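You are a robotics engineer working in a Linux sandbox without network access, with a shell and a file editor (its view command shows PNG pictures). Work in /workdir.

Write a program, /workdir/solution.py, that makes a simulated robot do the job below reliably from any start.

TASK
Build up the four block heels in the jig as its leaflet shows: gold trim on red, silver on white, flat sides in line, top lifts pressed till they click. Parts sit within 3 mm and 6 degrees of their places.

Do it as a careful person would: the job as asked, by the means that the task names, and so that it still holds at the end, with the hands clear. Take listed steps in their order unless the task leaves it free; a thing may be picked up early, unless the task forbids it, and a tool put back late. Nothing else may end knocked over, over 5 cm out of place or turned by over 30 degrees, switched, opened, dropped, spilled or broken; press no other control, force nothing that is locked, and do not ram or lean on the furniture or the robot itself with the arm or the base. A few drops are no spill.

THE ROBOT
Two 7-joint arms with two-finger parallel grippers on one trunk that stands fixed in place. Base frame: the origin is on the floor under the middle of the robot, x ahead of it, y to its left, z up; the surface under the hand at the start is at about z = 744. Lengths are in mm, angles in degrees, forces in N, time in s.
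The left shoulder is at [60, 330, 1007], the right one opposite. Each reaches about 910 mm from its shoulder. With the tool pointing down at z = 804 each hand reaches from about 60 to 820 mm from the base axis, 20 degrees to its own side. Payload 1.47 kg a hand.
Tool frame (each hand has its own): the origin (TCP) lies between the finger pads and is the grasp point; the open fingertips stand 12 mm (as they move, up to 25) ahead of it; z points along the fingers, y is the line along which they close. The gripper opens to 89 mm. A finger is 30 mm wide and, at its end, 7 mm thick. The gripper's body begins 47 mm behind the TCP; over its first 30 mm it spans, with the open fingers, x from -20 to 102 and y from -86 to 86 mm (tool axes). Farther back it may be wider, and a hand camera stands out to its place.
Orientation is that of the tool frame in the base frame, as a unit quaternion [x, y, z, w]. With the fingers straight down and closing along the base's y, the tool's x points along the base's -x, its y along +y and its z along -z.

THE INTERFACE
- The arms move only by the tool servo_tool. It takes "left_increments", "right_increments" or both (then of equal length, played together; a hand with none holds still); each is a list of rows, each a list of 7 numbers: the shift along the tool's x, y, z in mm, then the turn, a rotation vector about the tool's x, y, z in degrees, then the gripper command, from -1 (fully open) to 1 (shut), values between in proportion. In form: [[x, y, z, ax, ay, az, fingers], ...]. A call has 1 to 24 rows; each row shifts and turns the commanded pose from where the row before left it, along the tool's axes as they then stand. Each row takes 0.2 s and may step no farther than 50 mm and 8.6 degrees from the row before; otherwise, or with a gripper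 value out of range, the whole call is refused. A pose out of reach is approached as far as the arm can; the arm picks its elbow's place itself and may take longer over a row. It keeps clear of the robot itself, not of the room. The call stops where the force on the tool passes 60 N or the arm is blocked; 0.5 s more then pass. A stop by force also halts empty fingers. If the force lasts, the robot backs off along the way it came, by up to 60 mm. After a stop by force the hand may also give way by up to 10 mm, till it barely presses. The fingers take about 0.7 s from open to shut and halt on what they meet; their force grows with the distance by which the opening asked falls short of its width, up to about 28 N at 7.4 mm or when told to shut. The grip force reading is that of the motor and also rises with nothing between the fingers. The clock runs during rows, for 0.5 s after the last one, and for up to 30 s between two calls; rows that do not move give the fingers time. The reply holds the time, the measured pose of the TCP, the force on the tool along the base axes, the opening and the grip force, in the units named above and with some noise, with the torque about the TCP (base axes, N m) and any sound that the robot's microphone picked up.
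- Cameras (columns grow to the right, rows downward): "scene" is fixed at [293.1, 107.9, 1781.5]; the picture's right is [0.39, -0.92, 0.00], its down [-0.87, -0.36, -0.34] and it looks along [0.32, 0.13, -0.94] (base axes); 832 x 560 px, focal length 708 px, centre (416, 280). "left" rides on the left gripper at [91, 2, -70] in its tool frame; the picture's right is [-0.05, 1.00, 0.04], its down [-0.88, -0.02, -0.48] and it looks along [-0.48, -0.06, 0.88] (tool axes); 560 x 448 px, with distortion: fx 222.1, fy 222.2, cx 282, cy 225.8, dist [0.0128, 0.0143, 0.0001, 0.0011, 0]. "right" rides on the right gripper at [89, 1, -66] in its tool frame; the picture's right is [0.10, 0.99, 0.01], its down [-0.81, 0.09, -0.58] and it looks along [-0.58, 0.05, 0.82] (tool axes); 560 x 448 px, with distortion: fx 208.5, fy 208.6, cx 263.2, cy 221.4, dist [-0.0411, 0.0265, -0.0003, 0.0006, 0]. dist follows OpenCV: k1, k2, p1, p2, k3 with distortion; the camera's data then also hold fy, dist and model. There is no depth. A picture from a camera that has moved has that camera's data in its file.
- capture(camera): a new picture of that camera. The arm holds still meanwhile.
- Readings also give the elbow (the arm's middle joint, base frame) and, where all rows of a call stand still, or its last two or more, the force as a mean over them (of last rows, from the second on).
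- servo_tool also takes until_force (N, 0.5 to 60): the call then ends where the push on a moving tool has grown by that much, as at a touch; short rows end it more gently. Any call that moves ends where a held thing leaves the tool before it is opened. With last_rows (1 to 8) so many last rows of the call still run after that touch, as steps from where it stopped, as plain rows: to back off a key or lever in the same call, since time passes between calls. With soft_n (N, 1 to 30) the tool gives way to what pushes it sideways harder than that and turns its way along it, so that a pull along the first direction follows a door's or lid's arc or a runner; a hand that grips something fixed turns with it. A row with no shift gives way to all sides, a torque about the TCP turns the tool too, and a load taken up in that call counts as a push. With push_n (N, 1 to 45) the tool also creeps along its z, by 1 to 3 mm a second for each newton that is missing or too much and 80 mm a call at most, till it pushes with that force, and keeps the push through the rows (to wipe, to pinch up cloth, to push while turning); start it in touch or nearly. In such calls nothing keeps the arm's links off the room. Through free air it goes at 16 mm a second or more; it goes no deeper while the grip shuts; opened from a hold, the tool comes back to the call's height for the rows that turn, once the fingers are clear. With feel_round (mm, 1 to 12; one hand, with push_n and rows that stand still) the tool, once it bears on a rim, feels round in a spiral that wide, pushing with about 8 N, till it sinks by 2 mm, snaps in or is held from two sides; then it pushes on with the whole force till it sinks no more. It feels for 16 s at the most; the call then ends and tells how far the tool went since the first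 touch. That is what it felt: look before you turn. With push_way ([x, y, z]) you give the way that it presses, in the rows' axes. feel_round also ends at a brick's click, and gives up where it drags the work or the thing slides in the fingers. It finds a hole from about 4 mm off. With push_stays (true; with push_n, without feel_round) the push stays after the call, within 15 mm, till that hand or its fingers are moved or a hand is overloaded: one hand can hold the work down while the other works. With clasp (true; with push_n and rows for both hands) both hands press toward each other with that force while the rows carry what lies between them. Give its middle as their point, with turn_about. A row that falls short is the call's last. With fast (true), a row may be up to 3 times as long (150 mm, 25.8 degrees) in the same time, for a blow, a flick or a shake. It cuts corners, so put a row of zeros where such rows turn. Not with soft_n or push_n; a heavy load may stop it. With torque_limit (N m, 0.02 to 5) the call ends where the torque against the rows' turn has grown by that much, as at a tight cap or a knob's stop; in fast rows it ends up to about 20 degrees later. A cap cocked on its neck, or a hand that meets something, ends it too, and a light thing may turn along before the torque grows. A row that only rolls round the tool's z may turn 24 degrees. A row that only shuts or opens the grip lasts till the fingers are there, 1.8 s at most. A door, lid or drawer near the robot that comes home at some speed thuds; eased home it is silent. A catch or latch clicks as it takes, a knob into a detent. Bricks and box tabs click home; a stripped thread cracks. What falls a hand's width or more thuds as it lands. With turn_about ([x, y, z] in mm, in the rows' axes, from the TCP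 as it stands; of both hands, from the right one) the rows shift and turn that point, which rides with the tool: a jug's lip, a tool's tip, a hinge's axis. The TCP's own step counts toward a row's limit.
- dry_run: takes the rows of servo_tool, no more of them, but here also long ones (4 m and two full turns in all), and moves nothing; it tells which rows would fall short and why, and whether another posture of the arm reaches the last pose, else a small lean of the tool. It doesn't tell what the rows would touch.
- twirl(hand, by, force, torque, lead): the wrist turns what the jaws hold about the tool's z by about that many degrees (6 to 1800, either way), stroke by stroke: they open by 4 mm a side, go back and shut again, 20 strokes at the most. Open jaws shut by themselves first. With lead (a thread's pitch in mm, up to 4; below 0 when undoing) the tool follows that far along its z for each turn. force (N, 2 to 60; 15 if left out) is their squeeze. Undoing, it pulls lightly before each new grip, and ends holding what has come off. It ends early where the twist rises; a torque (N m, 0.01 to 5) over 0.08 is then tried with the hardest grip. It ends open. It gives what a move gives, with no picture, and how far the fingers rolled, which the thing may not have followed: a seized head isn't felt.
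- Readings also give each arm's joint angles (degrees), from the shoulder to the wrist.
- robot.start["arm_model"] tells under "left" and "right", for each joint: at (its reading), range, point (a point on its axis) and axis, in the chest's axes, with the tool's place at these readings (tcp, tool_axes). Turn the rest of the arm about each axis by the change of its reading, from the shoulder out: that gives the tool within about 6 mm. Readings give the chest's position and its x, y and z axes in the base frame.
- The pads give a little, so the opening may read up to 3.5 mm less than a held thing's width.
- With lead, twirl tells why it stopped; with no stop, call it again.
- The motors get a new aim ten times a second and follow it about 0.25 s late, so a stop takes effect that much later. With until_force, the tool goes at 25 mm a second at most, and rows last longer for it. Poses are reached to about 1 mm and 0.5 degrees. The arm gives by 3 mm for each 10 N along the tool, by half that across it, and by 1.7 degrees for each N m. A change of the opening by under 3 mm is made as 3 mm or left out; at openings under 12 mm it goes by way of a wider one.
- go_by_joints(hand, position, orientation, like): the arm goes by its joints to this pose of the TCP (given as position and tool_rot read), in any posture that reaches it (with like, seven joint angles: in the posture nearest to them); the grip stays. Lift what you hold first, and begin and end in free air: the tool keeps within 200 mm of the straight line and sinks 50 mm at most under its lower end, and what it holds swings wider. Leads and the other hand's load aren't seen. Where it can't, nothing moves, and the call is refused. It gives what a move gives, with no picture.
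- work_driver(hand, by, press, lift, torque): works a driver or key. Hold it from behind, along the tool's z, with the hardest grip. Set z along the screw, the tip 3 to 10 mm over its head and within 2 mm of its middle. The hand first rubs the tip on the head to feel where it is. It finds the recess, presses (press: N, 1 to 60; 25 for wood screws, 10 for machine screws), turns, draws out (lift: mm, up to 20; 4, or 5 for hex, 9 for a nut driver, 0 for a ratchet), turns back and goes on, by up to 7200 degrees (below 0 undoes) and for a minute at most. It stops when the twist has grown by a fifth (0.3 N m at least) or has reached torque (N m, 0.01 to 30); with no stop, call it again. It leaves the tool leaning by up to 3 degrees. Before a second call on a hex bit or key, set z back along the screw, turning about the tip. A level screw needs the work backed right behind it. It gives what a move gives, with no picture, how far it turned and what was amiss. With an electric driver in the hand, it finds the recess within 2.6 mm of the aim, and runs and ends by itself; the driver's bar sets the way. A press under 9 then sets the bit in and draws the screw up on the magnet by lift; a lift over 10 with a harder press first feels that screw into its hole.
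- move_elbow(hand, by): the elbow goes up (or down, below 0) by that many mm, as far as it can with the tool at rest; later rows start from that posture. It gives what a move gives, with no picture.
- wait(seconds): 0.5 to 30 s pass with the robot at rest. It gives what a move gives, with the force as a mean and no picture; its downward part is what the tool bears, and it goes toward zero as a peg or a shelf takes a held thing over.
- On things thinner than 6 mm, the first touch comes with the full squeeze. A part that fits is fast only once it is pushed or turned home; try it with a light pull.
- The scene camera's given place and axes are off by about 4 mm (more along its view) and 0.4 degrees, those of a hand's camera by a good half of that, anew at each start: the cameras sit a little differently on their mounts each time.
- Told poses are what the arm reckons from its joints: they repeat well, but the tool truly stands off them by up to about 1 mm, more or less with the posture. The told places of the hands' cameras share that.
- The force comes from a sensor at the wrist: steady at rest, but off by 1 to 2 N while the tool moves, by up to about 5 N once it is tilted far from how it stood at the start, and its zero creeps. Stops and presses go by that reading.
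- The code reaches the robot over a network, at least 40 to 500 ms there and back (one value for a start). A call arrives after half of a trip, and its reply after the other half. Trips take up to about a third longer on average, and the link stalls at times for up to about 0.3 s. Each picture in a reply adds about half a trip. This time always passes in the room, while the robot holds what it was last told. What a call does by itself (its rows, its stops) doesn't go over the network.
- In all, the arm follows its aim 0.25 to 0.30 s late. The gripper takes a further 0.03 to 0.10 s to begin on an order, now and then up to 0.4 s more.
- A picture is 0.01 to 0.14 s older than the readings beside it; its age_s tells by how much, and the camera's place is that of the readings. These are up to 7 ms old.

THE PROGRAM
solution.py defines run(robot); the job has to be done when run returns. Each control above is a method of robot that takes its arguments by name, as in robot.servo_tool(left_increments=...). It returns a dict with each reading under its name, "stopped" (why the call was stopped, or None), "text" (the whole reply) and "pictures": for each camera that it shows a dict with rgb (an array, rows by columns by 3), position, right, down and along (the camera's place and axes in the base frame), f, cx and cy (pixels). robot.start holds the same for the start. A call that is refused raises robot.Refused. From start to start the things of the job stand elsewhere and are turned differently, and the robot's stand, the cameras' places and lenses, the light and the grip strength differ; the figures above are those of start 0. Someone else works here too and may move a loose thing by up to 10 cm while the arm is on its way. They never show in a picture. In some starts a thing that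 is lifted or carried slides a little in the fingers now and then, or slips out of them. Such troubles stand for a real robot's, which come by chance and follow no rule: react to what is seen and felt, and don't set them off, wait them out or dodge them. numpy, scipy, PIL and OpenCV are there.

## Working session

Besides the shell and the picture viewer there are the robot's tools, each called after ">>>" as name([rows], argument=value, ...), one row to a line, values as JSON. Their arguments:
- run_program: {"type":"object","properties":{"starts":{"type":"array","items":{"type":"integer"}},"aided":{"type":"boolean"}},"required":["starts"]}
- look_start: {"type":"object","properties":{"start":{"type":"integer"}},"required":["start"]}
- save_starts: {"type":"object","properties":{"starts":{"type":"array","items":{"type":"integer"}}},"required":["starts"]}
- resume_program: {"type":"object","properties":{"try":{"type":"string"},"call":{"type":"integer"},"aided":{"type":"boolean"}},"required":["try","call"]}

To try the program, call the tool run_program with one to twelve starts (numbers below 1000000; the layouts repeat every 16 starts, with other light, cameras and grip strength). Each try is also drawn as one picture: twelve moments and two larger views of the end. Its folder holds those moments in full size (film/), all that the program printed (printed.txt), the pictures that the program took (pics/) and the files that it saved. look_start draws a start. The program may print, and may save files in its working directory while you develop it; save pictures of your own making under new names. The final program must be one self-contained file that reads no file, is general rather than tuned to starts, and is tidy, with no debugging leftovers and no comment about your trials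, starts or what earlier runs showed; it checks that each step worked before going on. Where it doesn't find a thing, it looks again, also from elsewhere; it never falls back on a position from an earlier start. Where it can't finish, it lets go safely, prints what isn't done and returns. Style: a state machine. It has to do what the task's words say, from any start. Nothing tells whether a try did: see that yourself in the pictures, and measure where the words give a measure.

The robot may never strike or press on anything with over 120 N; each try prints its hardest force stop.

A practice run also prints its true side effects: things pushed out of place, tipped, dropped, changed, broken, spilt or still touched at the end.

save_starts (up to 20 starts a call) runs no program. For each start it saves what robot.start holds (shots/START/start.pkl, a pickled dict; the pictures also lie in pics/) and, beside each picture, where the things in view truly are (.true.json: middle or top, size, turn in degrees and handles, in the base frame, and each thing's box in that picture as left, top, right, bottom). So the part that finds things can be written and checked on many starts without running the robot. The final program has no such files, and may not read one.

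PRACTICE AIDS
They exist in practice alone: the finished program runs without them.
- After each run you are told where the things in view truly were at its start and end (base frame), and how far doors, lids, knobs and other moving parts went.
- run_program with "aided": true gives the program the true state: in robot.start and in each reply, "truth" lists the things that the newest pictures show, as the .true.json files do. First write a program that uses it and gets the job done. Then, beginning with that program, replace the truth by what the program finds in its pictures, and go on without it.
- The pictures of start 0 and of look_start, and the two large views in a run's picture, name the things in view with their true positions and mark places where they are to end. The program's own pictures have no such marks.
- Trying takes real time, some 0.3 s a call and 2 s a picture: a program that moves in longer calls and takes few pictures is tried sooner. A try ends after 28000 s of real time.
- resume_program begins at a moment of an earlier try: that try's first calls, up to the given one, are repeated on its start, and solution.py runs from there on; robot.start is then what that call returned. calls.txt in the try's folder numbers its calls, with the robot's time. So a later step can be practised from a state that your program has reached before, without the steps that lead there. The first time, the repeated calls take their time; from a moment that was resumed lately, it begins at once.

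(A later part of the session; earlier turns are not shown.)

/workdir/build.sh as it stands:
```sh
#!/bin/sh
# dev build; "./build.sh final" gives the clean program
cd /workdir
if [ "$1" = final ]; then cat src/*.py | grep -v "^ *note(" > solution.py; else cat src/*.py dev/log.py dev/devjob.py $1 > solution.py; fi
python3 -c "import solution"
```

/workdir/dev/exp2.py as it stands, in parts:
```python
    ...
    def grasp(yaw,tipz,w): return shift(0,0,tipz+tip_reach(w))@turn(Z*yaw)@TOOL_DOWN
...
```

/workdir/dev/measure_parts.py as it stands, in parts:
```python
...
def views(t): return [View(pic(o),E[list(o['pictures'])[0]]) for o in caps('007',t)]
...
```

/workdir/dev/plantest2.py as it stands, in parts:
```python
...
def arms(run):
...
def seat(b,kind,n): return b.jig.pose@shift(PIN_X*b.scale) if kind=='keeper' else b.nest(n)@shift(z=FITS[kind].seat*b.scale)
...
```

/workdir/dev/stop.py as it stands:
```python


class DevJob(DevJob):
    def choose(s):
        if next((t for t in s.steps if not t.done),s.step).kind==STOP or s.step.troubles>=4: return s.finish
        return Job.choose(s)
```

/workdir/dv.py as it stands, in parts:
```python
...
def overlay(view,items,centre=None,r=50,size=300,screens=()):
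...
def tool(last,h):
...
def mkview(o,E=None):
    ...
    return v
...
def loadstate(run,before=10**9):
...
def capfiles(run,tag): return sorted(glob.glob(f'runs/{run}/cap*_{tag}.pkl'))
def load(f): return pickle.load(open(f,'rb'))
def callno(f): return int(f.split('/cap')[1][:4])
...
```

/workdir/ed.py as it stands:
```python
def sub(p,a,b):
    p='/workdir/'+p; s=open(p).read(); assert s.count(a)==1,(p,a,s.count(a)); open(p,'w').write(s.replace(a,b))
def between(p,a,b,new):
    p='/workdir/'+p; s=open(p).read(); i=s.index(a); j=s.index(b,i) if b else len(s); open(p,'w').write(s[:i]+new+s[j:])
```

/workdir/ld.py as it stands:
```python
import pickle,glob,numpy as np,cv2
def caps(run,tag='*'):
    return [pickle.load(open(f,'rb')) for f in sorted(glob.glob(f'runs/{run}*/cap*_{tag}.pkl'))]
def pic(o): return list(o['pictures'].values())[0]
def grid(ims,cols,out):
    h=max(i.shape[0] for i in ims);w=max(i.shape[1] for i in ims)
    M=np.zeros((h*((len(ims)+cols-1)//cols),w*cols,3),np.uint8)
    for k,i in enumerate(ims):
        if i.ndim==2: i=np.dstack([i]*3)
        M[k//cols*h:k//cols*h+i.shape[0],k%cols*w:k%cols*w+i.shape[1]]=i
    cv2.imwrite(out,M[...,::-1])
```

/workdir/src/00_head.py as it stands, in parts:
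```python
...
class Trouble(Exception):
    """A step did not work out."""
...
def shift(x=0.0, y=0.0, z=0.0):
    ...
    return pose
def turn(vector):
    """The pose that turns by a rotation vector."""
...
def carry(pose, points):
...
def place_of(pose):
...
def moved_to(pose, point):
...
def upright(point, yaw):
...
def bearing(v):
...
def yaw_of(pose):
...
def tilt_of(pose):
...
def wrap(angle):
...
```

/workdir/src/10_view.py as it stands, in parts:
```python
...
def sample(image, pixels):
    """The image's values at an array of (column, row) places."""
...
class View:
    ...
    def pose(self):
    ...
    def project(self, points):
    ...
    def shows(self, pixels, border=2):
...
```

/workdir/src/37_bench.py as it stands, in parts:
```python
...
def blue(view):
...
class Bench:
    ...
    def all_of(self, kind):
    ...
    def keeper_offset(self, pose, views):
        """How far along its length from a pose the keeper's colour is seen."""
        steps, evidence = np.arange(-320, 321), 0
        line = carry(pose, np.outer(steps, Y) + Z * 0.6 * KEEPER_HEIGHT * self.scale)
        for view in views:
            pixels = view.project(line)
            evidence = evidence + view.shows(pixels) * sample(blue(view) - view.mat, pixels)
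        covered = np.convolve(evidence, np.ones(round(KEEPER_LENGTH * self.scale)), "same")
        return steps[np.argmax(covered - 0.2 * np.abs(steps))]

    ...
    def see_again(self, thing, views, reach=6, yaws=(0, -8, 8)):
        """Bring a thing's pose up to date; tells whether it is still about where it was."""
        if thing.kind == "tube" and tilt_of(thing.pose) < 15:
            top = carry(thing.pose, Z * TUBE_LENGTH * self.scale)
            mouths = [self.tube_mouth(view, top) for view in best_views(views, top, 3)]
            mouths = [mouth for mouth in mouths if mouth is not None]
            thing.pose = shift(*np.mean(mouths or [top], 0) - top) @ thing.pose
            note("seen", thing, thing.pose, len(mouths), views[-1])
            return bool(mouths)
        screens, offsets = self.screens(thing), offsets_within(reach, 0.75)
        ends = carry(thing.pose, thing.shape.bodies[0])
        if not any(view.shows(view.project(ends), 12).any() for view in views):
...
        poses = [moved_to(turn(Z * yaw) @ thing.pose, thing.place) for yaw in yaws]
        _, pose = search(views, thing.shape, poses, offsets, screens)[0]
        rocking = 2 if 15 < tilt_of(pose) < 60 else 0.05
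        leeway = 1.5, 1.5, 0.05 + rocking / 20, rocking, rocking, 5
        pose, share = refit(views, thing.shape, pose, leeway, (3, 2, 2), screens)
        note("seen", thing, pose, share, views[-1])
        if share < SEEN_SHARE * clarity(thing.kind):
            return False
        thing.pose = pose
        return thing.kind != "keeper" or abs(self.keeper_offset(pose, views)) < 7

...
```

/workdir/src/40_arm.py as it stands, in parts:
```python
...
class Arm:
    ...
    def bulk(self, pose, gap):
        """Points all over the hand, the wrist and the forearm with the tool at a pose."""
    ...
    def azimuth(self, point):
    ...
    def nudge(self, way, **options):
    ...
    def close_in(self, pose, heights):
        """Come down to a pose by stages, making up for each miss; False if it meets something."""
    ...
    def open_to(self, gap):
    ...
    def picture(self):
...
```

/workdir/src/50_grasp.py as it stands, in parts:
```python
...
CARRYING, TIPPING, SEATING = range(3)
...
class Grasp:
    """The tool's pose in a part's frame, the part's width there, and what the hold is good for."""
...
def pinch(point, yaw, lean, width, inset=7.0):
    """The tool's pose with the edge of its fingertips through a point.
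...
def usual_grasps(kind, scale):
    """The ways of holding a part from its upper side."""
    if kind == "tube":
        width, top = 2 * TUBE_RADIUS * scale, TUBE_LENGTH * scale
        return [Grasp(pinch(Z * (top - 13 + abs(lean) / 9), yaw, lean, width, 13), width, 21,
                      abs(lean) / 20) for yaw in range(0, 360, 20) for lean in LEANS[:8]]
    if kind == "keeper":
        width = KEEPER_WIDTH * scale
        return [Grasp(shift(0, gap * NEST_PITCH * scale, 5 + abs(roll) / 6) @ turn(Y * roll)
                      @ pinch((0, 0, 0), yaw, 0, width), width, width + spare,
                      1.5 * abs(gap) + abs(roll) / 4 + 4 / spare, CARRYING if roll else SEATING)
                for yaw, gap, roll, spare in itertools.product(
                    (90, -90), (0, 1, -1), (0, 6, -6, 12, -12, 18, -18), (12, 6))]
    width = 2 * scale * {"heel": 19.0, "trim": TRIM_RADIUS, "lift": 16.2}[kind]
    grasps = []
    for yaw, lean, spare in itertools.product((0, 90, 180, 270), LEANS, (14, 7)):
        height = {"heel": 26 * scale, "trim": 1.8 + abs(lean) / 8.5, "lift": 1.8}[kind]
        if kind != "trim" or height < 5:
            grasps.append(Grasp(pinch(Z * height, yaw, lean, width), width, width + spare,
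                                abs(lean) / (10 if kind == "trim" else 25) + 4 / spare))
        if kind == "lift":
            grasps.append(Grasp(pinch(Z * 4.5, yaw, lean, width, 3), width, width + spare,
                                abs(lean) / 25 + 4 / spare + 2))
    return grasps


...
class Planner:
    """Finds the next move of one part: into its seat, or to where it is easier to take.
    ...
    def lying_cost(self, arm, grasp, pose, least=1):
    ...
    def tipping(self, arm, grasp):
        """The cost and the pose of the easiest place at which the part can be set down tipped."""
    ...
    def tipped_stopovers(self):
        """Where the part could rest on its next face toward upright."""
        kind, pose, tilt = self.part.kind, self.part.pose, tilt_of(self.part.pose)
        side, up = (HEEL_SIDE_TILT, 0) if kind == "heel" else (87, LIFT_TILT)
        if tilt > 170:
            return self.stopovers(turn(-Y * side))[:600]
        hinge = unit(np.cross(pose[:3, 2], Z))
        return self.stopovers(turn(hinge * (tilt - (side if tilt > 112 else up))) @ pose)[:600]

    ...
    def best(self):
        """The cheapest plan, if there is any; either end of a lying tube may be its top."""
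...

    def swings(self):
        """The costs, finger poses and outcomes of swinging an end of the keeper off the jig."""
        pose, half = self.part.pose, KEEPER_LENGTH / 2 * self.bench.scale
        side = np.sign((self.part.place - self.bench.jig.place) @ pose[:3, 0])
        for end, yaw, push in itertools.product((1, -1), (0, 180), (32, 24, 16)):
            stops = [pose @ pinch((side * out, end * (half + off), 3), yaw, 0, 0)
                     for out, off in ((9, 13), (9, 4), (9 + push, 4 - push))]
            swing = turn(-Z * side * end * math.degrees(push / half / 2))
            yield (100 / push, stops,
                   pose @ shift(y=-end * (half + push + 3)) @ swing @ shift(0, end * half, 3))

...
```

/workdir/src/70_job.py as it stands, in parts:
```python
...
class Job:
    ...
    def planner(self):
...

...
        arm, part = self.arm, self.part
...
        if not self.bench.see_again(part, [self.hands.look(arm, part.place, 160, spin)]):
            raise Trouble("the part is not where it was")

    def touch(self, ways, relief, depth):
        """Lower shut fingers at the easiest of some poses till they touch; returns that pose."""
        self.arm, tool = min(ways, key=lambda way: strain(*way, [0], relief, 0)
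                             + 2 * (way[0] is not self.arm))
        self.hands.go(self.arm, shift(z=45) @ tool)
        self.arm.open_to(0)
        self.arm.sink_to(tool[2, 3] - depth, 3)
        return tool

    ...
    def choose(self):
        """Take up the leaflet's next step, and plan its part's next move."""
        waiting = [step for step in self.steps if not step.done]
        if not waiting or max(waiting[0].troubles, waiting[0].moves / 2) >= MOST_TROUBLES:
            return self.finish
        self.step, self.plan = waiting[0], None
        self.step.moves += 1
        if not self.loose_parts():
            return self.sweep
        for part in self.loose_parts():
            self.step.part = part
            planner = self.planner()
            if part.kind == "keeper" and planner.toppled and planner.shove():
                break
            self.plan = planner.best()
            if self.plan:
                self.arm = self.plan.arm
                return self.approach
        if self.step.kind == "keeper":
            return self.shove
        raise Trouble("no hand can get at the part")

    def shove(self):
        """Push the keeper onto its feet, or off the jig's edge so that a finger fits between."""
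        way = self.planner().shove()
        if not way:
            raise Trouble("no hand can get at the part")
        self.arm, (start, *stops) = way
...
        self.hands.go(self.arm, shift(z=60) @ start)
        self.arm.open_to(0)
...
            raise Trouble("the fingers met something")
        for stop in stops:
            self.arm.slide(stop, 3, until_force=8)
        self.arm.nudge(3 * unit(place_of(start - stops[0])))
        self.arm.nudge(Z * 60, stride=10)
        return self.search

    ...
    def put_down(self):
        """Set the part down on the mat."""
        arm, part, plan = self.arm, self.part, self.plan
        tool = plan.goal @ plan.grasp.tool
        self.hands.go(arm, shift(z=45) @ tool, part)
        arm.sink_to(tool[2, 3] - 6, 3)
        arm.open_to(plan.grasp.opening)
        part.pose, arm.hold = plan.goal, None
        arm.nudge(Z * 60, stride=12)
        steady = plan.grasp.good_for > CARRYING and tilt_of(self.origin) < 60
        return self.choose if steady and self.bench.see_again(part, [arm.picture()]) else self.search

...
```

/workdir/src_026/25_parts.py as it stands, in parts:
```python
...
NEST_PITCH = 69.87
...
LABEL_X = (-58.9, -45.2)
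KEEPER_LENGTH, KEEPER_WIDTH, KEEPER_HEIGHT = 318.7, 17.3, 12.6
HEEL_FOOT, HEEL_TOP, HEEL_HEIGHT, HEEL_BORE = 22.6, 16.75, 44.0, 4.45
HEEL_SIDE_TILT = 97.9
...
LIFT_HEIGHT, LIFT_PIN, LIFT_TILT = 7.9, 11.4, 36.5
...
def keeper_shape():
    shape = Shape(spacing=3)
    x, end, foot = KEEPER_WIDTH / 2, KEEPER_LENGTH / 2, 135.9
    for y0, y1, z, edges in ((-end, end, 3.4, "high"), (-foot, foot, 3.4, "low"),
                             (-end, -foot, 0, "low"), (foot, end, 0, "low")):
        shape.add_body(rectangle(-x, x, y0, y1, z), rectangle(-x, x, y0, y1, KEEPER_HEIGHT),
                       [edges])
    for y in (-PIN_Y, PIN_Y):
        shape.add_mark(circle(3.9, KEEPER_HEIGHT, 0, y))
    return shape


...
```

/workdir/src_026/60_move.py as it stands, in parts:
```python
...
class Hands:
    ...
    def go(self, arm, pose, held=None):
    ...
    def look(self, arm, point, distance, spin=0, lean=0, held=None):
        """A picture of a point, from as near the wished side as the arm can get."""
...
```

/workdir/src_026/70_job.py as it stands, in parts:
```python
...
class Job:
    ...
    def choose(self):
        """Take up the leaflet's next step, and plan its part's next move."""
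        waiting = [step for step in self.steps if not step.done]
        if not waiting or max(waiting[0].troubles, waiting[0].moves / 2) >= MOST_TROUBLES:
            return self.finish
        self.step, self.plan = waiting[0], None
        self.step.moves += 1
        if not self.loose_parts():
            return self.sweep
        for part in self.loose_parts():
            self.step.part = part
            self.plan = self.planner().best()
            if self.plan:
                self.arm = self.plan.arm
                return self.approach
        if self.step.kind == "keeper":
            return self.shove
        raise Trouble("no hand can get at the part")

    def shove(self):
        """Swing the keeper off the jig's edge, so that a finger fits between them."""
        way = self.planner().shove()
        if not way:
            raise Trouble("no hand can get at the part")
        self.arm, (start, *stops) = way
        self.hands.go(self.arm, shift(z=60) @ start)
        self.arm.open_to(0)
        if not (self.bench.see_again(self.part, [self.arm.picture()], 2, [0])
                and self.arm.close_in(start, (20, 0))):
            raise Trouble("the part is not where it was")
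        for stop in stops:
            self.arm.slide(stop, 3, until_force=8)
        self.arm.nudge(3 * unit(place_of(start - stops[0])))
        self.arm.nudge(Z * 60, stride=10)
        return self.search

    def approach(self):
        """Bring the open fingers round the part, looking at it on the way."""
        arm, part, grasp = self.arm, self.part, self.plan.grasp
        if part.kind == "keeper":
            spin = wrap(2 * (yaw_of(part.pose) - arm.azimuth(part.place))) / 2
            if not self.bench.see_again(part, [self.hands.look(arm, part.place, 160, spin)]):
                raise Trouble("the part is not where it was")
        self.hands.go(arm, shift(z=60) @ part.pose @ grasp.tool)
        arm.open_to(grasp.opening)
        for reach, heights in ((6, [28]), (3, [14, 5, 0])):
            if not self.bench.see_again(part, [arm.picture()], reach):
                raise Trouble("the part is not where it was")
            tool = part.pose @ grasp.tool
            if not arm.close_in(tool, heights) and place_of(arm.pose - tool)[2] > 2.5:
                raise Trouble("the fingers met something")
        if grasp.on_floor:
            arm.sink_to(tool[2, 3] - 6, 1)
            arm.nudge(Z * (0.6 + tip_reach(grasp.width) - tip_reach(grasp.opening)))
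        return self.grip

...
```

View /workdir/v/a.png

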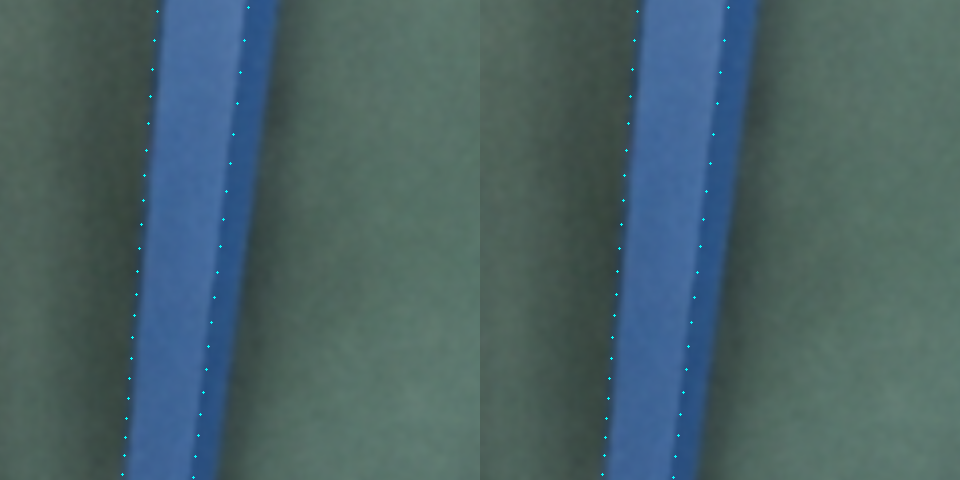

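```bash
cd /workdir && python3 - <<'E'
from ed import *
p='src/70_job.py'
sub(p,'''        self.hands.go(self.arm, shift(z=60) @ start)
        self.arm.open_to(0)
        if not (self.bench.see_again(self.part, [self.arm.picture()], 2, [0])
                and self.arm.close_in(start, (20, 0))):
            raise Trouble("the part is not where it was")
''','''        self.see_keeper()
        self.hands.go(self.arm, shift(z=60) @ start)
        self.arm.open_to(0)
        if not self.arm.close_in(start, (20, 0)):
            raise Trouble("the fingers met something")
''')
sub(p,'''            spin = wrap(2 * (yaw_of(part.pose) - arm.azimuth(part.place))) / 2
            if not self.bench.see_again(part, [self.hands.look(arm, part.place, 160, spin)]):
                raise Trouble("the part is not where it was")
''','''            self.see_keeper()
''')
sub(p,'''    def touch(self, ways''','''    def see_keeper(self):
        """Bring the keeper's pose up to date, with both of its ends in the picture."""
        arm, part = self.arm, self.part
        spin = wrap(2 * (bearing(part.pose[:3, 1]) + 90 - arm.azimuth(part.place))) / 2
        if not self.bench.see_again(part, [self.hands.look(arm, part.place, 160, spin)]):
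            raise Trouble("the part is not where it was")

    def touch(self, ways''')
E
echo 'RESUME="/workdir/runs/028_start55/state0033.pkl"; STOP="tube"' > r.py; ./build.sh "r.py dev/stop.py"
```

```text
(no output)
```

>>> resume_program(try="027_start55", call=390, aided=true)

```text
start 55: the program ran to its end; ended at 1432 s after 131 calls; force stops 0; side effects: none; picture: runs/029_start55/film.png
truly, at the start (base frame, mm): keeper bar middle [694.0, -36.0, 740.0], turned -80.0 degrees; red block heel middle [406.0, -197.0, 757.0], turned 150.0 degrees; steel heel tube middle [782.0, 219.0, 757.0], turned -127.0 degrees; gold trim plate middle [451.0, 95.0, 737.0], turned -153.0 degrees; red block heel middle [746.0, 323.0, 757.0], turned -129.0 degrees; steel heel tube middle [779.0, 186.0, 757.0], turned -25.0 degrees; gold trim plate middle [691.0, -295.0, 737.0], turned 82.0 degrees; white block heel middle [470.0, -59.0, 757.0], turned -72.0 degrees; steel heel tube middle [776.0, 153.0, 757.0], turned 21.0 degrees; silver trim plate middle [480.0, -329.0, 737.0], turned -7.0 degrees; white block heel middle [446.0, 265.0, 757.0], turned 130.0 degrees; steel heel tube middle [773.0, 119.0, 757.0], turned 3.0 degrees; silver trim plate middle [653.0, 277.0, 737.0], turned 68.0 degrees; top lift middle [565.0, -234.0, 742.0], turned -46.0 degrees; top lift middle [459.0, 35.0, 742.0], turned 179.0 degrees; top lift middle [682.0, -243.0, 742.0], turned -83.0 degrees
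truly, at the end (base frame, mm): keeper bar middle [728.0, -26.0, 743.0], turned -85.0 degrees; red block heel middle [600.0, 19.0, 769.0], turned -87.0 degrees; steel heel tube middle [782.0, 219.0, 757.0], turned -127.0 degrees; gold trim plate middle [451.0, 95.0, 737.0], turned -153.0 degrees; red block heel middle [594.0, 94.0, 769.0], turned -87.0 degrees; steel heel tube middle [779.0, 186.0, 757.0], turned -25.0 degrees; gold trim plate middle [691.0, -295.0, 737.0], turned 82.0 degrees; white block heel middle [608.0, -131.0, 769.0], turned -87.0 degrees; steel heel tube middle [776.0, 153.0, 757.0], turned 21.0 degrees; silver trim plate middle [480.0, -329.0, 737.0], turned -7.0 degrees; white block heel middle [604.0, -55.0, 769.0], turned -88.0 degrees; steel heel tube middle [773.0, 119.0, 757.0], turned 3.0 degrees; silver trim plate middle [653.0, 277.0, 737.0], turned 68.0 degrees; top lift middle [565.0, -234.0, 742.0], turned -46.0 degrees; top lift middle [459.0, 35.0, 742.0], turned 179.0 degrees; top lift middle [682.0, -243.0, 742.0], turned -83.0 degrees
keeper: the fingers met something
keeper: the fingers met something
keeper: the part is not where it was
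keeper: the part is not where it was
Not done: keeper, tube 1, tube 2, tube 3, tube 4, trim 1, trim 2, trim 3, trim 4, lift 1, lift 2, lift 3, lift 4
```

```bash
cd /workdir && grep -v 'capture\|go_by' runs/029_start55/log.txt | cut -c1-170 | head -64
```

```text
# STATE heel 1 choose call 2
# STATE keeper shove call 2
# seen keeper share 0.93 moved [-0.85 -0.72 -0.  ] turned [ 0.   0.  -0.2] true-est [ 0.3 -0.1  1.9] yaw 149.6 tilt 90/90.5
6 946.4 servo r [0. 0. 0.]  p [672.9, -24.8, 825.1] F [-0.5, -0.4, 0.1] gap 0.0 20.9 
7 949.3 servo r [ 0.  0. 40.] {'until_force': 5} p [672.8, -24.8, 785.6] F [-0.4, -0.7, 0.0] gap 0.0 21.2 
8 951.9 servo r [-0.21 -0.33 20.  ] {'until_force': 5} p [672.6, -24.9, 768.7] F [-0.2, -0.5, 0.1] gap 0.0 21.5 stopped in row 6 (right hand): touch
# TROUBLE keeper shove the fingers met something
# STATE keeper recover call 8
9 954.6 servo r [  0.13   0.   -45.  ]  p [672.1, -24.8, 813.2] F [-0.3, -0.6, -0.3] gap 0.0 21.2 
# STATE keeper search call 9
# ! lost at [695. -26. 732.] [([689.0, -26.0, 743.0], -90.0, 90)]
# STATE keeper choose call 16
# STATE keeper shove call 16
# seen keeper share 0.94 moved [-0.56  4.83 -0.  ] turned [0. 0. 0.] true-est [ 0.1 -0.9  1.3] yaw 54.0 tilt 90/90.0
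20 1005.4 servo r [0. 0. 0.]  p [672.5, -29.8, 825.8] F [-0.6, -0.8, 0.0] gap 0.0 20.9 
21 1008.3 servo r [ 0.  0. 40.] {'until_force': 5} p [672.1, -30.1, 786.0] F [-0.5, -0.5, 0.1] gap 0.0 21.2 
22 1010.4 servo r [ 0.08 -0.04 20.  ] {'until_force': 5} p [673.0, -29.7, 768.4] F [-1.9, -1.3, 4.2] gap 0.0 20.8 
23 1011.7 servo r [-0.11  3.16 -1.07] {'until_force': 8} p [675.2, -29.2, 768.8] F [-2.3, -0.5, 3.6] gap 0.0 21.7 
24 1013.4 servo r [ 0.    9.24 -6.45] {'until_force': 8} p [684.8, -30.5, 773.9] F [-0.7, -0.6, -0.3] gap 0.0 20.7 
25 1014.9 servo r [ 0.    8.6  -1.07] {'until_force': 8} p [693.6, -29.6, 776.6] F [-2.0, -0.4, 2.9] gap 0.0 21.0 
26 1016.0 servo r [ 0.   -2.88  0.85]  p [692.3, -30.5, 776.3] F [0.5, -0.5, 2.3] gap 0.0 21.2 
27 1018.2 servo r [  0.   0. -60.]  p [690.5, -30.1, 834.3] F [-0.7, -0.5, -0.3] gap 0.0 21.2 
# STATE keeper search call 27
# ! lost at [696. -25. 732.] [([698.0, -26.0, 743.0], -90.0, 90)]
# STATE keeper choose call 34
# STATE keeper shove call 34
# seen keeper share 0.71 moved [-0.58  1.49 -0.  ] turned [-0. -0.  0.] true-est [0.2 0.1 1.7] yaw 176.6 tilt 90/91.4
38 1069.7 servo r [0. 0. 0.]  p [681.4, -27.3, 825.8] F [-0.6, -0.7, -0.2] gap 0.0 21.0 
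39 1072.6 servo r [ 0.  0. 40.] {'until_force': 5} p [681.5, -27.8, 785.4] F [-0.7, -0.6, 0.1] gap 0.0 21.5 
40 1075.2 servo r [ 0.07 -0.26 20.  ] {'until_force': 5} p [682.0, -27.6, 768.6] F [-1.1, -0.5, 0.9] gap 0.0 21.6 stopped in row 6 (right hand): touch
# TROUBLE keeper shove the fingers met something
# STATE keeper recover call 40
41 1077.8 servo r [ -0.19  -0.19 -45.  ]  p [681.5, -27.0, 813.8] F [-0.8, -0.6, -0.5] gap 0.0 21.2 
# STATE keeper search call 41
# ! lost at [705. -26. 732.] [([698.0, -26.0, 743.0], -90.0, 90)]
# STATE keeper choose call 48
# STATE keeper shove call 48
# seen keeper share 0.95 moved [-0.32  2.84 -0.  ] turned [-0.  0.  0.] true-est [-0.   0.4  0.8] yaw -23.9 tilt 90/90.0
52 1130.1 servo r [0. 0. 0.]  p [681.4, -29.3, 826.6] F [-0.8, -0.5, -0.3] gap 0.0 21.1 
53 1133.0 servo r [ 0.  0. 40.] {'until_force': 5} p [681.5, -29.3, 786.5] F [-0.7, -0.4, -0.4] gap 0.0 20.7 
54 1135.1 servo r [ 0.05 -0.31 20.  ] {'until_force': 5} p [680.8, -29.1, 768.7] F [-1.9, -1.4, 2.8] gap 0.0 21.2 
55 1136.6 servo r [-0.07  3.71 -1.07] {'until_force': 8} p [683.8, -29.1, 768.9] F [-2.4, -0.5, 2.7] gap 0.0 20.9 
56 1138.3 servo r [-0.    9.24 -6.45] {'until_force': 8} p [693.8, -29.9, 774.2] F [-0.8, -0.4, -0.2] gap 0.0 20.9 
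57 1139.8 servo r [ 0.    8.6  -1.07] {'until_force': 8} p [701.8, -29.3, 776.5] F [-1.6, -0.1, 2.4] gap 0.0 21.5 
58 1140.9 servo r [-0.   -2.88  0.85]  p [700.8, -29.7, 776.5] F [0.1, -0.5, 2.8] gap 0.0 21.4 
59 1143.0 servo r [  0.   0. -60.]  p [699.4, -29.1, 834.9] F [-0.7, -0.7, -0.4] gap 0.0 21.1 
# STATE keeper search call 59
# ! lost at [705. -26. 732.] [([709.0, -26.0, 743.0], -90.0, 90)]
# STATE keeper choose call 66
# STATE keeper shove call 66
# seen keeper share 0.69 moved [-0.46 -2.38 -0.  ] turned [-0.  0. -0.] true-est [-0.2 -0.3  1.4] yaw -179.7 tilt 90/91.8
70 1195.2 servo r [0. 0. 0.]  p [692.9, -53.5, 826.4] F [-0.8, -0.6, 0.1] gap 0.0 21.1 
71 1198.1 servo r [ 0.  0. 40.] {'until_force': 5} p [692.7, -53.2, 786.0] F [-0.8, -0.6, -0.1] gap 0.0 21.2 
72 1200.2 servo r [-0.1  -0.16 20.  ] {'until_force': 5} p [693.4, -52.9, 768.6] F [-2.3, -1.0, 3.2] gap 0.0 20.7 
73 1201.5 servo r [-0.27  3.16 -1.08] {'until_force': 8} p [695.6, -52.7, 768.8] F [-2.2, -0.5, 3.3] gap 0.0 21.1 
74 1203.2 servo r [ 0.    9.24 -6.45] {'until_force': 8} p [705.4, -53.4, 775.4] F [-1.5, -0.5, 2.1] gap 0.0 20.6 
75 1204.7 servo r [-0.    8.6  -1.07] {'until_force': 8} p [714.0, -53.0, 776.5] F [-1.9, -0.4, 2.9] gap 0.0 21.4 
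76 1205.9 servo r [-0.   -2.88  0.85]  p [711.6, -53.4, 776.8] F [0.0, -0.3, 2.9] gap 0.0 21.3 
77 1208.0 servo r [  0.   0. -60.]  p [710.7, -53.6, 833.5] F [-0.9, -0.4, -0.2] gap 0.0 21.3 
# STATE keeper search call 77
# ! lost at [716. -26. 732.] [([717.0, -26.0, 743.0], -88.0, 90)]
# STATE keeper choose call 84
# STATE keeper shove call 84
# seen keeper share 0.75 moved [-0.88  5.23 -0.  ] turned [-0.  0. -0.] true-est [0.  0.  1.9] yaw -179.4 tilt 90/91.3
```

```bash
cd /workdir && python3 - <<'E'
from ed import *
old=open('/workdir/src_026/50_grasp.py').read()
p='src/50_grasp.py'
between(p,'    def swings(self):',None,old[old.index('    def shove(self):'):])
between(p,'''        width = KEEPER_WIDTH * scale
''','''    width = 2 * scale * {"heel"''','''        width, thickness = KEEPER_WIDTH * scale, (KEEPER_HEIGHT - KEEPER_FEET) * scale
        grasps = []
        for yaw, gap, spare in itertools.product((90, -90), (0, 1, -1), (12, 6)):
            spot, cost = shift(y=gap * NEST_PITCH * scale), 1.5 * abs(gap) + 4 / spare
            grasps += [Grasp(spot @ shift(z=5 + abs(roll) / 6) @ turn(Y * roll)
                             @ pinch((0, 0, 0), yaw, 0, width), width, width + spare,
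                             cost + abs(roll) / 4, CARRYING if roll else SEATING)
                       for roll in (0, 6, -6, 12, -12, 18, -18)]
            grasps += [Grasp(spot @ shift(z=KEEPER_HEIGHT * scale - thickness / 2) @ turn(Y * roll)
                             @ pinch((0, 0, 0), yaw, 0, thickness), thickness, thickness + spare,
                             cost, TIPPING) for roll in (90, -90)]
        return grasps
''')
sub(p,'''        side, up = (HEEL_SIDE_TILT, 0) if kind == "heel" else (87, LIFT_TILT)''','''        side, up = {"heel": (HEEL_SIDE_TILT, 0), "keeper": (90, 41)}.get(kind, (87, LIFT_TILT))''')
p='src/25_parts.py'
sub(p,'KEEPER_LENGTH, KEEPER_WIDTH, KEEPER_HEIGHT = 318.7, 17.3, 12.6','KEEPER_LENGTH, KEEPER_WIDTH, KEEPER_HEIGHT, KEEPER_FEET = 318.7, 17.3, 12.6, 3.4')
sub(p,'((-end, end, 3.4, "high"), (-foot, foot, 3.4, "low"),','((-end, end, KEEPER_FEET, "high"), (-foot, foot, KEEPER_FEET, "low"),')
p='src/70_job.py'
sub(p,'''            planner = self.planner()
            if part.kind == "keeper" and planner.toppled and planner.shove():
                break
            self.plan = planner.best()
''','''            self.plan = self.planner().best()
''')
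sub(p,'"""Push the keeper onto its feet, or off the jig\'s edge so that a finger fits between."""','"""Swing the keeper off the jig\'s edge, so that a finger fits between them."""')
sub(p,'''        part.pose, arm.hold = plan.goal, None
        arm.nudge(Z * 60, stride=12)
''','''        part.pose, arm.hold = plan.goal, None
        arm.nudge(-20 * tool[:3, 2], stride=5)
        arm.nudge(Z * 45, stride=12)
''')
E
cat > dev/t.py <<'E'
from dv import *
import dev.plantest2 as P
E
cat dev/plantest2.py | head -30
```

```text
import dv
from dv import *
class R: pass
def arms(run):
    r=R(); r.start=load(f'runs/{run}/start.pkl'); return [Arm(r,s,dict(r.start)) for s in('left','right')]
dv.note=lambda *a: print('   ',*a,end=' ')
def play(b,A,part,seat,name):
    print(name,part.place.round())
    for k in range(6):
        t=time.time(); P=Planner(b,A,part,seat); p=P.best()
        if not p:
            sh=P.shove() if part.kind=='keeper' else None
            print('  NONE',sh and (sh[0].side,[place_of(x).round() for x in sh[1]])); return
        print(p.arm.side,f'g{p.grasp.good_for} c{p.grasp.cost:.1f} t{tilt_of(part.pose):.0f}>{tilt_of(p.goal):.0f} lean {180-tilt_of(part.pose@p.grasp.tool):.0f} {180-tilt_of(p.goal@p.grasp.tool):.0f}',place_of(p.goal).round(),f'{time.time()-t:.1f}s')
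        if p.final: return
        part.pose=p.goal
def seat(b,kind,n): return b.jig.pose@shift(PIN_X*b.scale) if kind=='keeper' else b.nest(n)@shift(z=FITS[kind].seat*b.scale)
if __name__=='__main__':
  for run,kind,n,xy in (('019_start9','lift',3,(751,-316)),('019_start10','trim',1,(871,319)),('019_start14','trim',1,(794,516)),('019_start15','lift',2,(893,-186)),('018_start4','keeper',0,(700,0))):
    b,E,d=loadstate(run); A=arms(run); part=min(b.all_of(kind),key=lambda t:norm(t.place[:2]-xy)); play(b,A,part,seat(b,kind,n),run+kind)
  rng=np.random.default_rng(0); run='018_start11'; A=arms(run)
  for kind,call,tilt,spin in (('lift',400,180,0),('lift',400,180,0),('tube',170,90,0),('tube',170,90,0),('heel',60,97.9,180),('heel',60,97.9,90),('heel',60,180,0),('trim',290,90,180)):
    b,E,d=loadstate(run,call); part=b.all_of(kind)[-1]
    part.pose=upright((*rng.uniform((400,260),(450,330)),b.level),rng.uniform(90,270))@part.shape.grounded(turn(Y*tilt)@turn(Z*spin)); play(b,A,part,seat(b,kind,3),kind)
```

```bash
cd /workdir && cat > dev/t.py <<'E'
from dev.plantest2 import *
b,E,d=loadstate('028_start55',33); A=arms('027_start55'); part=b.all_of('keeper')[0]
P=Planner(b,A,part,seat(b,'keeper',0),[])
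gs=[g for g in usual_grasps('keeper',b.scale) if g.good_for==TIPPING]
pose=P.tipped_stopovers[0][1]
for g in gs[:4]: print(round(P.lying_cost(A[1],g,part.pose),1), round(tilt_of(pose@g.tool)), (A[1].bulk(pose@g.tool,g.width)[:,2].min()-b.level).round(1),(A[1].bulk(pose@g.tool,g.opening)[:,2].min()-b.level).round(1), P.tipping(A[1],g)[0])
t=time.time(); p=P.best(); print(p and (p.arm.side,p.grasp.good_for,tilt_of(p.goal),place_of(p.goal)),time.time()-t)
E
sed -i 's/Planner(b,A,part,seat)/Planner(b,A,part,seat,[])/' dev/plantest2.py; python3 -m dev.t
```

```text
1.2 131 4.0 -0.5 inf
inf 49 -210.4 -210.4 inf
1.4 131 4.0 1.7 4.710161644720394
inf 49 -210.4 -210.4 inf
    cost 6.2 ('right', 1, 40.99999999999998, array([409.37, -54.22, 739.06])) 13.888368844985962
```

```bash
cd /workdir && ./build.sh "r.py dev/stop.py"
```

```text
(no output)
```

>>> resume_program(try="027_start55", call=390, aided=true)

```text
start 55: the program ran to its end; ended at 1181 s after 56 calls; force stops 0; side effects: none; picture: runs/030_start55/film.png
truly, at the start (base frame, mm): keeper bar middle [694.0, -36.0, 740.0], turned -80.0 degrees; red block heel middle [406.0, -197.0, 757.0], turned 150.0 degrees; steel heel tube middle [782.0, 219.0, 757.0], turned -127.0 degrees; gold trim plate middle [451.0, 95.0, 737.0], turned -153.0 degrees; red block heel middle [746.0, 323.0, 757.0], turned -129.0 degrees; steel heel tube middle [779.0, 186.0, 757.0], turned -25.0 degrees; gold trim plate middle [691.0, -295.0, 737.0], turned 82.0 degrees; white block heel middle [470.0, -59.0, 757.0], turned -72.0 degrees; steel heel tube middle [776.0, 153.0, 757.0], turned 21.0 degrees; silver trim plate middle [480.0, -329.0, 737.0], turned -7.0 degrees; white block heel middle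 [446.0, 265.0, 757.0], turned 130.0 degrees; steel heel tube middle [773.0, 119.0, 757.0], turned 3.0 degrees; silver trim plate middle [653.0, 277.0, 737.0], turned 68.0 degrees; top lift middle [565.0, -234.0, 742.0], turned -46.0 degrees; top lift middle [459.0, 35.0, 742.0], turned 179.0 degrees; top lift middle [682.0, -243.0, 742.0], turned -83.0 degrees
truly, at the end (base frame, mm): keeper bar middle [689.0, -26.0, 743.0], turned -90.0 degrees; red block heel middle [600.0, 19.0, 769.0], turned -87.0 degrees; steel heel tube middle [782.0, 219.0, 757.0], turned -127.0 degrees; gold trim plate middle [451.0, 95.0, 737.0], turned -153.0 degrees; red block heel middle [594.0, 94.0, 769.0], turned -87.0 degrees; steel heel tube middle [779.0, 186.0, 757.0], turned -25.0 degrees; gold trim plate middle [691.0, -295.0, 737.0], turned 82.0 degrees; white block heel middle [608.0, -131.0, 769.0], turned -87.0 degrees; steel heel tube middle [776.0, 153.0, 757.0], turned 21.0 degrees; silver trim plate middle [480.0, -329.0, 737.0], turned -7.0 degrees; white block heel middle [604.0, -55.0, 769.0], turned -88.0 degrees; steel heel tube middle [773.0, 119.0, 757.0], turned 3.0 degrees; silver trim plate middle [653.0, 277.0, 737.0], turned 68.0 degrees; top lift middle [565.0, -234.0, 742.0], turned -46.0 degrees; top lift middle [459.0, 35.0, 742.0], turned 179.0 degrees; top lift middle [682.0, -243.0, 742.0], turned -83.0 degrees
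keeper: the part is not where it was
keeper: the part is not where it was
keeper: the part is not where it was
keeper: the part is not where it was
Not done: keeper, tube 1, tube 2, tube 3, tube 4, trim 1, trim 2, trim 3, trim 4, lift 1, lift 2, lift 3, lift 4
```

```bash
cd /workdir && grep '^#' runs/030_start55/log.txt | cut -c1-170 | head -12; cat src/20_shape.py | grep -v '^$' | sed -n '18,100p'
```

```text
# STATE heel 1 choose call 2
# cost 6.2
# PLAN keeper right [696.35 -25.19 741.17] t90>41 g1 lean 1 49 yaw 90 RELAY [409.37 -54.22 739.06]
# STATE keeper approach call 2
# seen keeper share 0.94 moved [-0.8  -0.81 -0.  ] turned [-0.   0.  -0.2] true-est [ 0.2 -0.   1.9] yaw 149.7 tilt 90/90.5
# seen keeper share 0.97 moved [ 0.15  6.03 -0.  ] turned [0.  0.  0.1] true-est [ 0.1 -6.   1.9] yaw 149.0 tilt 90/90.5
# TROUBLE keeper approach the part is not where it was
# STATE keeper recover call 7
# STATE keeper search call 8
# ! lost at [696. -20. 732.] [([689.0, -26.0, 743.0], -90.0, 90)]
# STATE keeper choose call 15
# cost 6.2
        self.bodies, self.planes = [], []
        self.edges = np.zeros((0, 5, 3))
    def add_edge(self, a, b, one, other, widths=(99.0, 99.0)):
        """An edge between two faces, given by their normals and their widths."""
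        count = max(1, round(norm(b - a) / self.spacing))
        rows = np.empty((count, 5, 3))
        rows[:, 0] = a + np.outer((np.arange(count) + 0.5) / count, b - a)
        sharp = one is other or one @ other < 0.7
        rows[:, 1:] = unit(b - a), one, other, (*widths, sharp)
        self.edges = np.concatenate([self.edges, rows])
    def add_body(self, low, high, edges=("low", "high", "side")):
        """The solid between two anticlockwise outlines."""
        self.bodies.append(np.vstack([low, high]))
        planes = ConvexHull(self.bodies[-1]).equations
        self.planes.append(np.unique(planes.round(4), axis=0))
        sides = unit(np.cross(np.roll(low, -1, 0) - low, high - low))
        height, width = high[0, 2] - low[0, 2], np.ptp(high[:, :2], axis=0).min()
        for i, side in enumerate(sides):
            j = (i + 1) % len(sides)
            if "low" in edges:
                self.add_edge(low[i], low[j], -Z, side, (width, height))
            if "high" in edges:
                self.add_edge(high[i], high[j], Z, side, (width, height))
            if "side" in edges:
                self.add_edge(low[i], high[i], sides[i - 1], side, (width, width))
        return self
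    def add_mark(self, outline, normal=Z, closed=True):
        for a, b in zip(outline if closed else outline[:-1], np.roll(outline, -1, 0)):
            self.add_edge(a, b, normal, normal)
        return self
    def scaled(self, scale):
        shape = Shape(self.spacing)
        shape.bodies = [body * scale for body in self.bodies]
        shape.planes = [planes * [1, 1, 1, scale] for planes in self.planes]
        shape.edges = self.edges * np.array([scale, 1, 1, 1, 1])[:, None]
        return shape
    @property
    def corners(self):
        return np.vstack(self.bodies)
    def grounded(self, pose):
        """The pose, turned as the given one, in which the shape touches down at the origin."""
        corners = carry(pose, self.corners)
        low, high = corners.min(0), corners.max(0)
        return shift(*-(low + high)[:2] / 2, -low[2]) @ pose
    def holds(self, points):
        return np.any([(points @ planes[:, :3].T + planes[:, 3]).max(1) < 0
                       for planes in self.planes], 0)
    def exits(self, starts, ends, margin=0.0):
        """At what share of its length each line leaves the shape; 0 where it misses it."""
        shares = np.zeros(len(starts))
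        for planes in self.planes:
            depth = starts @ planes[:, :3].T + planes[:, 3] - margin
            slope = (ends - starts) @ planes[:, :3].T
            slope[np.abs(slope) < 1e-9] = 1e-9
            enter = np.where(slope < 0, -depth / slope, 0).max(1, initial=0)
            leave = np.where(slope > 0, -depth / slope, 1).min(1, initial=1)
            shares = np.maximum(shares, leave * (enter < leave))
        return shares
    def hides(self, points, eye, margin=-0.15):
        return self.exits(points, eye, margin) > 0
    def edges_seen(self, eye, focal):
        """The indices of the edge points that show as edges from the eye."""
        points, _, one, other, facts = self.edges.transpose(1, 0, 2)
        sight = eye - points
        sight *= focal / (sight * sight).sum(1, keepdims=True)
        first = (one * sight).sum(1) * facts[:, 0]
        second = (other * sight).sum(1) * facts[:, 1]
        outline = (first > 0) != (second > 0)
        crease = (facts[:, 2] > 0) & (np.minimum(first, second) > 2.5)
        seen = np.flatnonzero(outline | crease)
        return seen[~self.hides(points[seen], eye)]
```

```bash
cd /workdir && python3 - <<'E'
from ed import *
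p='src/37_bench.py'
between(p,'''        ends = carry(thing.pose, thing.shape.bodies[0])''','''        poses = [moved_to(turn(Z * yaw) @ thing.pose''','''        if thing.kind == "keeper" and not views[0].shows(views[0].project(thing.corners), 4).all():
            offsets = np.outer(np.arange(-reach, reach + 0.1, 0.75), np.cross(thing.pose[:3, 1], Z))
''')
E
./build.sh "r.py dev/stop.py"
```

```text
(no output)
```

>>> resume_program(try="027_start55", call=390, aided=true)

```text
start 55: the program ran to its end; ended at 1182 s after 56 calls; force stops 0; side effects: none; picture: runs/031_start55/film.png
truly, at the start (base frame, mm): keeper bar middle [694.0, -36.0, 740.0], turned -80.0 degrees; red block heel middle [406.0, -197.0, 757.0], turned 150.0 degrees; steel heel tube middle [782.0, 219.0, 757.0], turned -127.0 degrees; gold trim plate middle [451.0, 95.0, 737.0], turned -153.0 degrees; red block heel middle [746.0, 323.0, 757.0], turned -129.0 degrees; steel heel tube middle [779.0, 186.0, 757.0], turned -25.0 degrees; gold trim plate middle [691.0, -295.0, 737.0], turned 82.0 degrees; white block heel middle [470.0, -59.0, 757.0], turned -72.0 degrees; steel heel tube middle [776.0, 153.0, 757.0], turned 21.0 degrees; silver trim plate middle [480.0, -329.0, 737.0], turned -7.0 degrees; white block heel middle [446.0, 265.0, 757.0], turned 130.0 degrees; steel heel tube middle [773.0, 119.0, 757.0], turned 3.0 degrees; silver trim plate middle [653.0, 277.0, 737.0], turned 68.0 degrees; top lift middle [565.0, -234.0, 742.0], turned -46.0 degrees; top lift middle [459.0, 35.0, 742.0], turned 179.0 degrees; top lift middle [682.0, -243.0, 742.0], turned -83.0 degrees
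truly, at the end (base frame, mm): keeper bar middle [689.0, -26.0, 743.0], turned -90.0 degrees; red block heel middle [600.0, 19.0, 769.0], turned -87.0 degrees; steel heel tube middle [782.0, 219.0, 757.0], turned -127.0 degrees; gold trim plate middle [451.0, 95.0, 737.0], turned -153.0 degrees; red block heel middle [594.0, 94.0, 769.0], turned -87.0 degrees; steel heel tube middle [779.0, 186.0, 757.0], turned -25.0 degrees; gold trim plate middle [691.0, -295.0, 737.0], turned 82.0 degrees; white block heel middle [608.0, -131.0, 769.0], turned -87.0 degrees; steel heel tube middle [776.0, 153.0, 757.0], turned 21.0 degrees; silver trim plate middle [480.0, -329.0, 737.0], turned -7.0 degrees; white block heel middle [604.0, -55.0, 769.0], turned -88.0 degrees; steel heel tube middle [773.0, 119.0, 757.0], turned 3.0 degrees; silver trim plate middle [653.0, 277.0, 737.0], turned 68.0 degrees; top lift middle [565.0, -234.0, 742.0], turned -46.0 degrees; top lift middle [459.0, 35.0, 742.0], turned 179.0 degrees; top lift middle [682.0, -243.0, 742.0], turned -83.0 degrees
keeper: the part is not where it was
keeper: the part is not where it was
keeper: the part is not where it was
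keeper: the part is not where it was
Not done: keeper, tube 1, tube 2, tube 3, tube 4, trim 1, trim 2, trim 3, trim 4, lift 1, lift 2, lift 3, lift 4
```

```bash
cd /workdir && grep '^#' runs/031_start55/log.txt | cut -c1-170 | head -8; cat > dev/t.py <<'E'
from dv import *
run='031_start55'
b,E,d=loadstate(run,2); k=b.all_of('keeper')[0]
ims=[]
for f in capfiles(run,'keeper-approach')[:2]:
    v=mkview(load(f),E)
    steps=np.arange(-320,321,8); line=carry(k.pose,np.outer(steps,Y)+Z*.6*12.6*b.scale); px=v.project(line)
    print(b.keeper_offset(k.pose,[v]),''.join('-.+'[int(round(e))+1] for e in v.shows(px)*sample(blue(v)-v.mat,px)))
    ims.append(overlay(v,[k.body],None,280,560))
cv2.imwrite('v/a.png',np.hstack(ims)[...,::-1])
E
python3 -m dev.t
```

```text
# STATE heel 1 choose call 2
# cost 6.2
# PLAN keeper right [696.35 -25.19 741.17] t90>41 g1 lean 1 49 yaw 90 RELAY [409.37 -54.22 739.06]
# STATE keeper approach call 2
# seen keeper share 0.93 moved [-0.77 -1.13 -0.  ] turned [-0.   0.  -0.2] true-est [0.2 0.3 1.9] yaw 149.7 tilt 90/90.5
# seen keeper share 0.94 moved [ 0.08  0.03 -0.  ] turned [-0.   0.   0.1] true-est [0.1 0.3 1.9] yaw 149.1 tilt 90/90.5
# TROUBLE keeper approach the part is not where it was
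# STATE keeper recover call 7
0 ..........-....---+++++++++++++++++++++++++++++++++++++++++++++-------------.....
-25 ----............+++++++++++++++++++++++++++++++++++++............................
```

View /workdir/v/a.png

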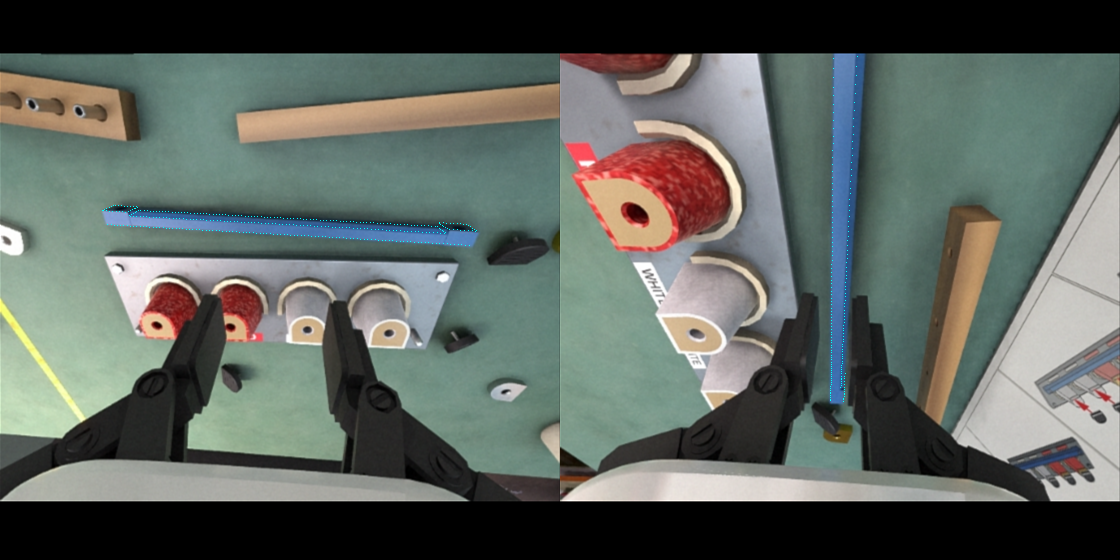

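```bash
cd /workdir && python3 - <<'E'
from ed import *
p='src/37_bench.py'
sub(p,'''        line = carry(pose, np.outer(steps, Y) + Z * 0.6 * KEEPER_HEIGHT * self.scale)
''','''        top = pose[2, 0] * KEEPER_WIDTH / 2, 0, (0.6 + 0.4 * pose[2, 2]) * KEEPER_HEIGHT
        line = carry(pose, np.outer(steps, Y) + self.scale * np.array(top))
''')
sub(p,'abs(self.keeper_offset(pose, views)) < 7','abs(self.keeper_offset(pose, views)) < 12')
E
cat > dev/t.py <<'E'
from dv import *
for run in sorted(glob.glob('runs/02[456]_*'))+['runs/031_start55']:
  run=run[5:]; out=[]
  for f in (capfiles(run,'keeper-approach')[:3]+capfiles(run,'keeper-check')):
    b,E,d=loadstate(run,callno(f)); o=load(f); v=mkview(o,E)
    T=[t for t in o['truth'] if 'keeper' in t['name']]
    if not T: continue
    T=T[0]; pose=upright(np.array(T['centre'])-Z*6.3*b.scale,T['yaw']+90) if T['tilt']<20 else b.all_of('keeper')[0].pose
    out.append((int(b.keeper_offset(pose,[v])),int(b.keeper_offset(pose@shift(y=40),[v])),int(b.keeper_offset(pose@shift(y=-40),[v]))))
  print(run,*out)
E
python3 -m dev.t
```

```text
024_start10 (-1, -41, 38) (0, -40, 40) (-2, -42, 38) (-4, -44, 0) (0, -38, 30) (0, -38, 0)
024_start13 (1, -38, 41) (-1, -41, 37) (0, -39, 36) (-2, -42, 22) (-1, -41, 19)
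024_start14 (-1, -41, 38) (0, -39, 40) (0, -40, 40) (0, -39, 24) (0, -38, 23)
024_start31 (-1, -41, 39) (-1, -41, 39) (-1, -41, 39) (0, -39, 0) (0, -37, 0)
025_start18 (1, -39, 41) (0, -38, 32) (0, -39, 37) (0, -36, 0) (0, -36, 0)
025_start19 (0, -39, 39) (0, -37, 33) (0, -38, 0) (0, -37, 26) (0, -35, 23)
025_start23 (0, -40, 39) (-2, -42, 38) (-1, -41, 38) (1, -26, 41) (0, -26, 38)
025_start24 (0, -40, 38) (1, -39, 41) (0, -40, 40) (0, -39, 28) (0, -38, 27)
025_start47 (0, -39, 40) (-2, -42, 38) (-1, -41, 39) (0, -39, 25) (0, -39, 25)
026_start16
026_start21 (-1, -41, 39) (-1, -41, 39) (0, -40, 39) (3, -25, 43) (1, -23, 41)
026_start22 (0, -40, 39) (-1, -41, 39) (-1, -41, 39) (0, -38, 0) (0, -39, 0)
026_start27 (0, -39, 40) (0, -40, 40) (1, -39, 41) (0, -26, 39) (0, -25, 38)
026_start28 (-2, -42, 38) (0, -38, 32) (0, -37, 0) (0, -37, 0) (0, -36, 0)
026_start33 (0, -40, 40) (0, -39, 32) (0, -39, 32) (0, -37, 0) (0, -35, 0)
026_start36 (0, -40, 39) (0, -40, 40) (0, -40, 40) (0, -38, 27) (0, -36, 25)
026_start41 (0, -40, 39) (0, -40, 40) (-1, -41, 38) (0, -9, 0) (0, -3, 19) (-4, -44, 36) (0, -40, 25) (0, -39, 25)
026_start42 (1, -39, 41) (0, -40, 40) (-1, -41, 38) (0, -40, 28) (0, -39, 28)
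026_start45 (0, -40, 40) (0, -39, 40) (-1, -41, 39) (0, -40, 25) (0, -39, 23)
031_start55 (-1, -41, 37) (-7, -47, 0) (3, -37, 43)
```

```bash
cd /workdir; ./build.sh "r.py dev/stop.py"
```

```text
(no output)
```

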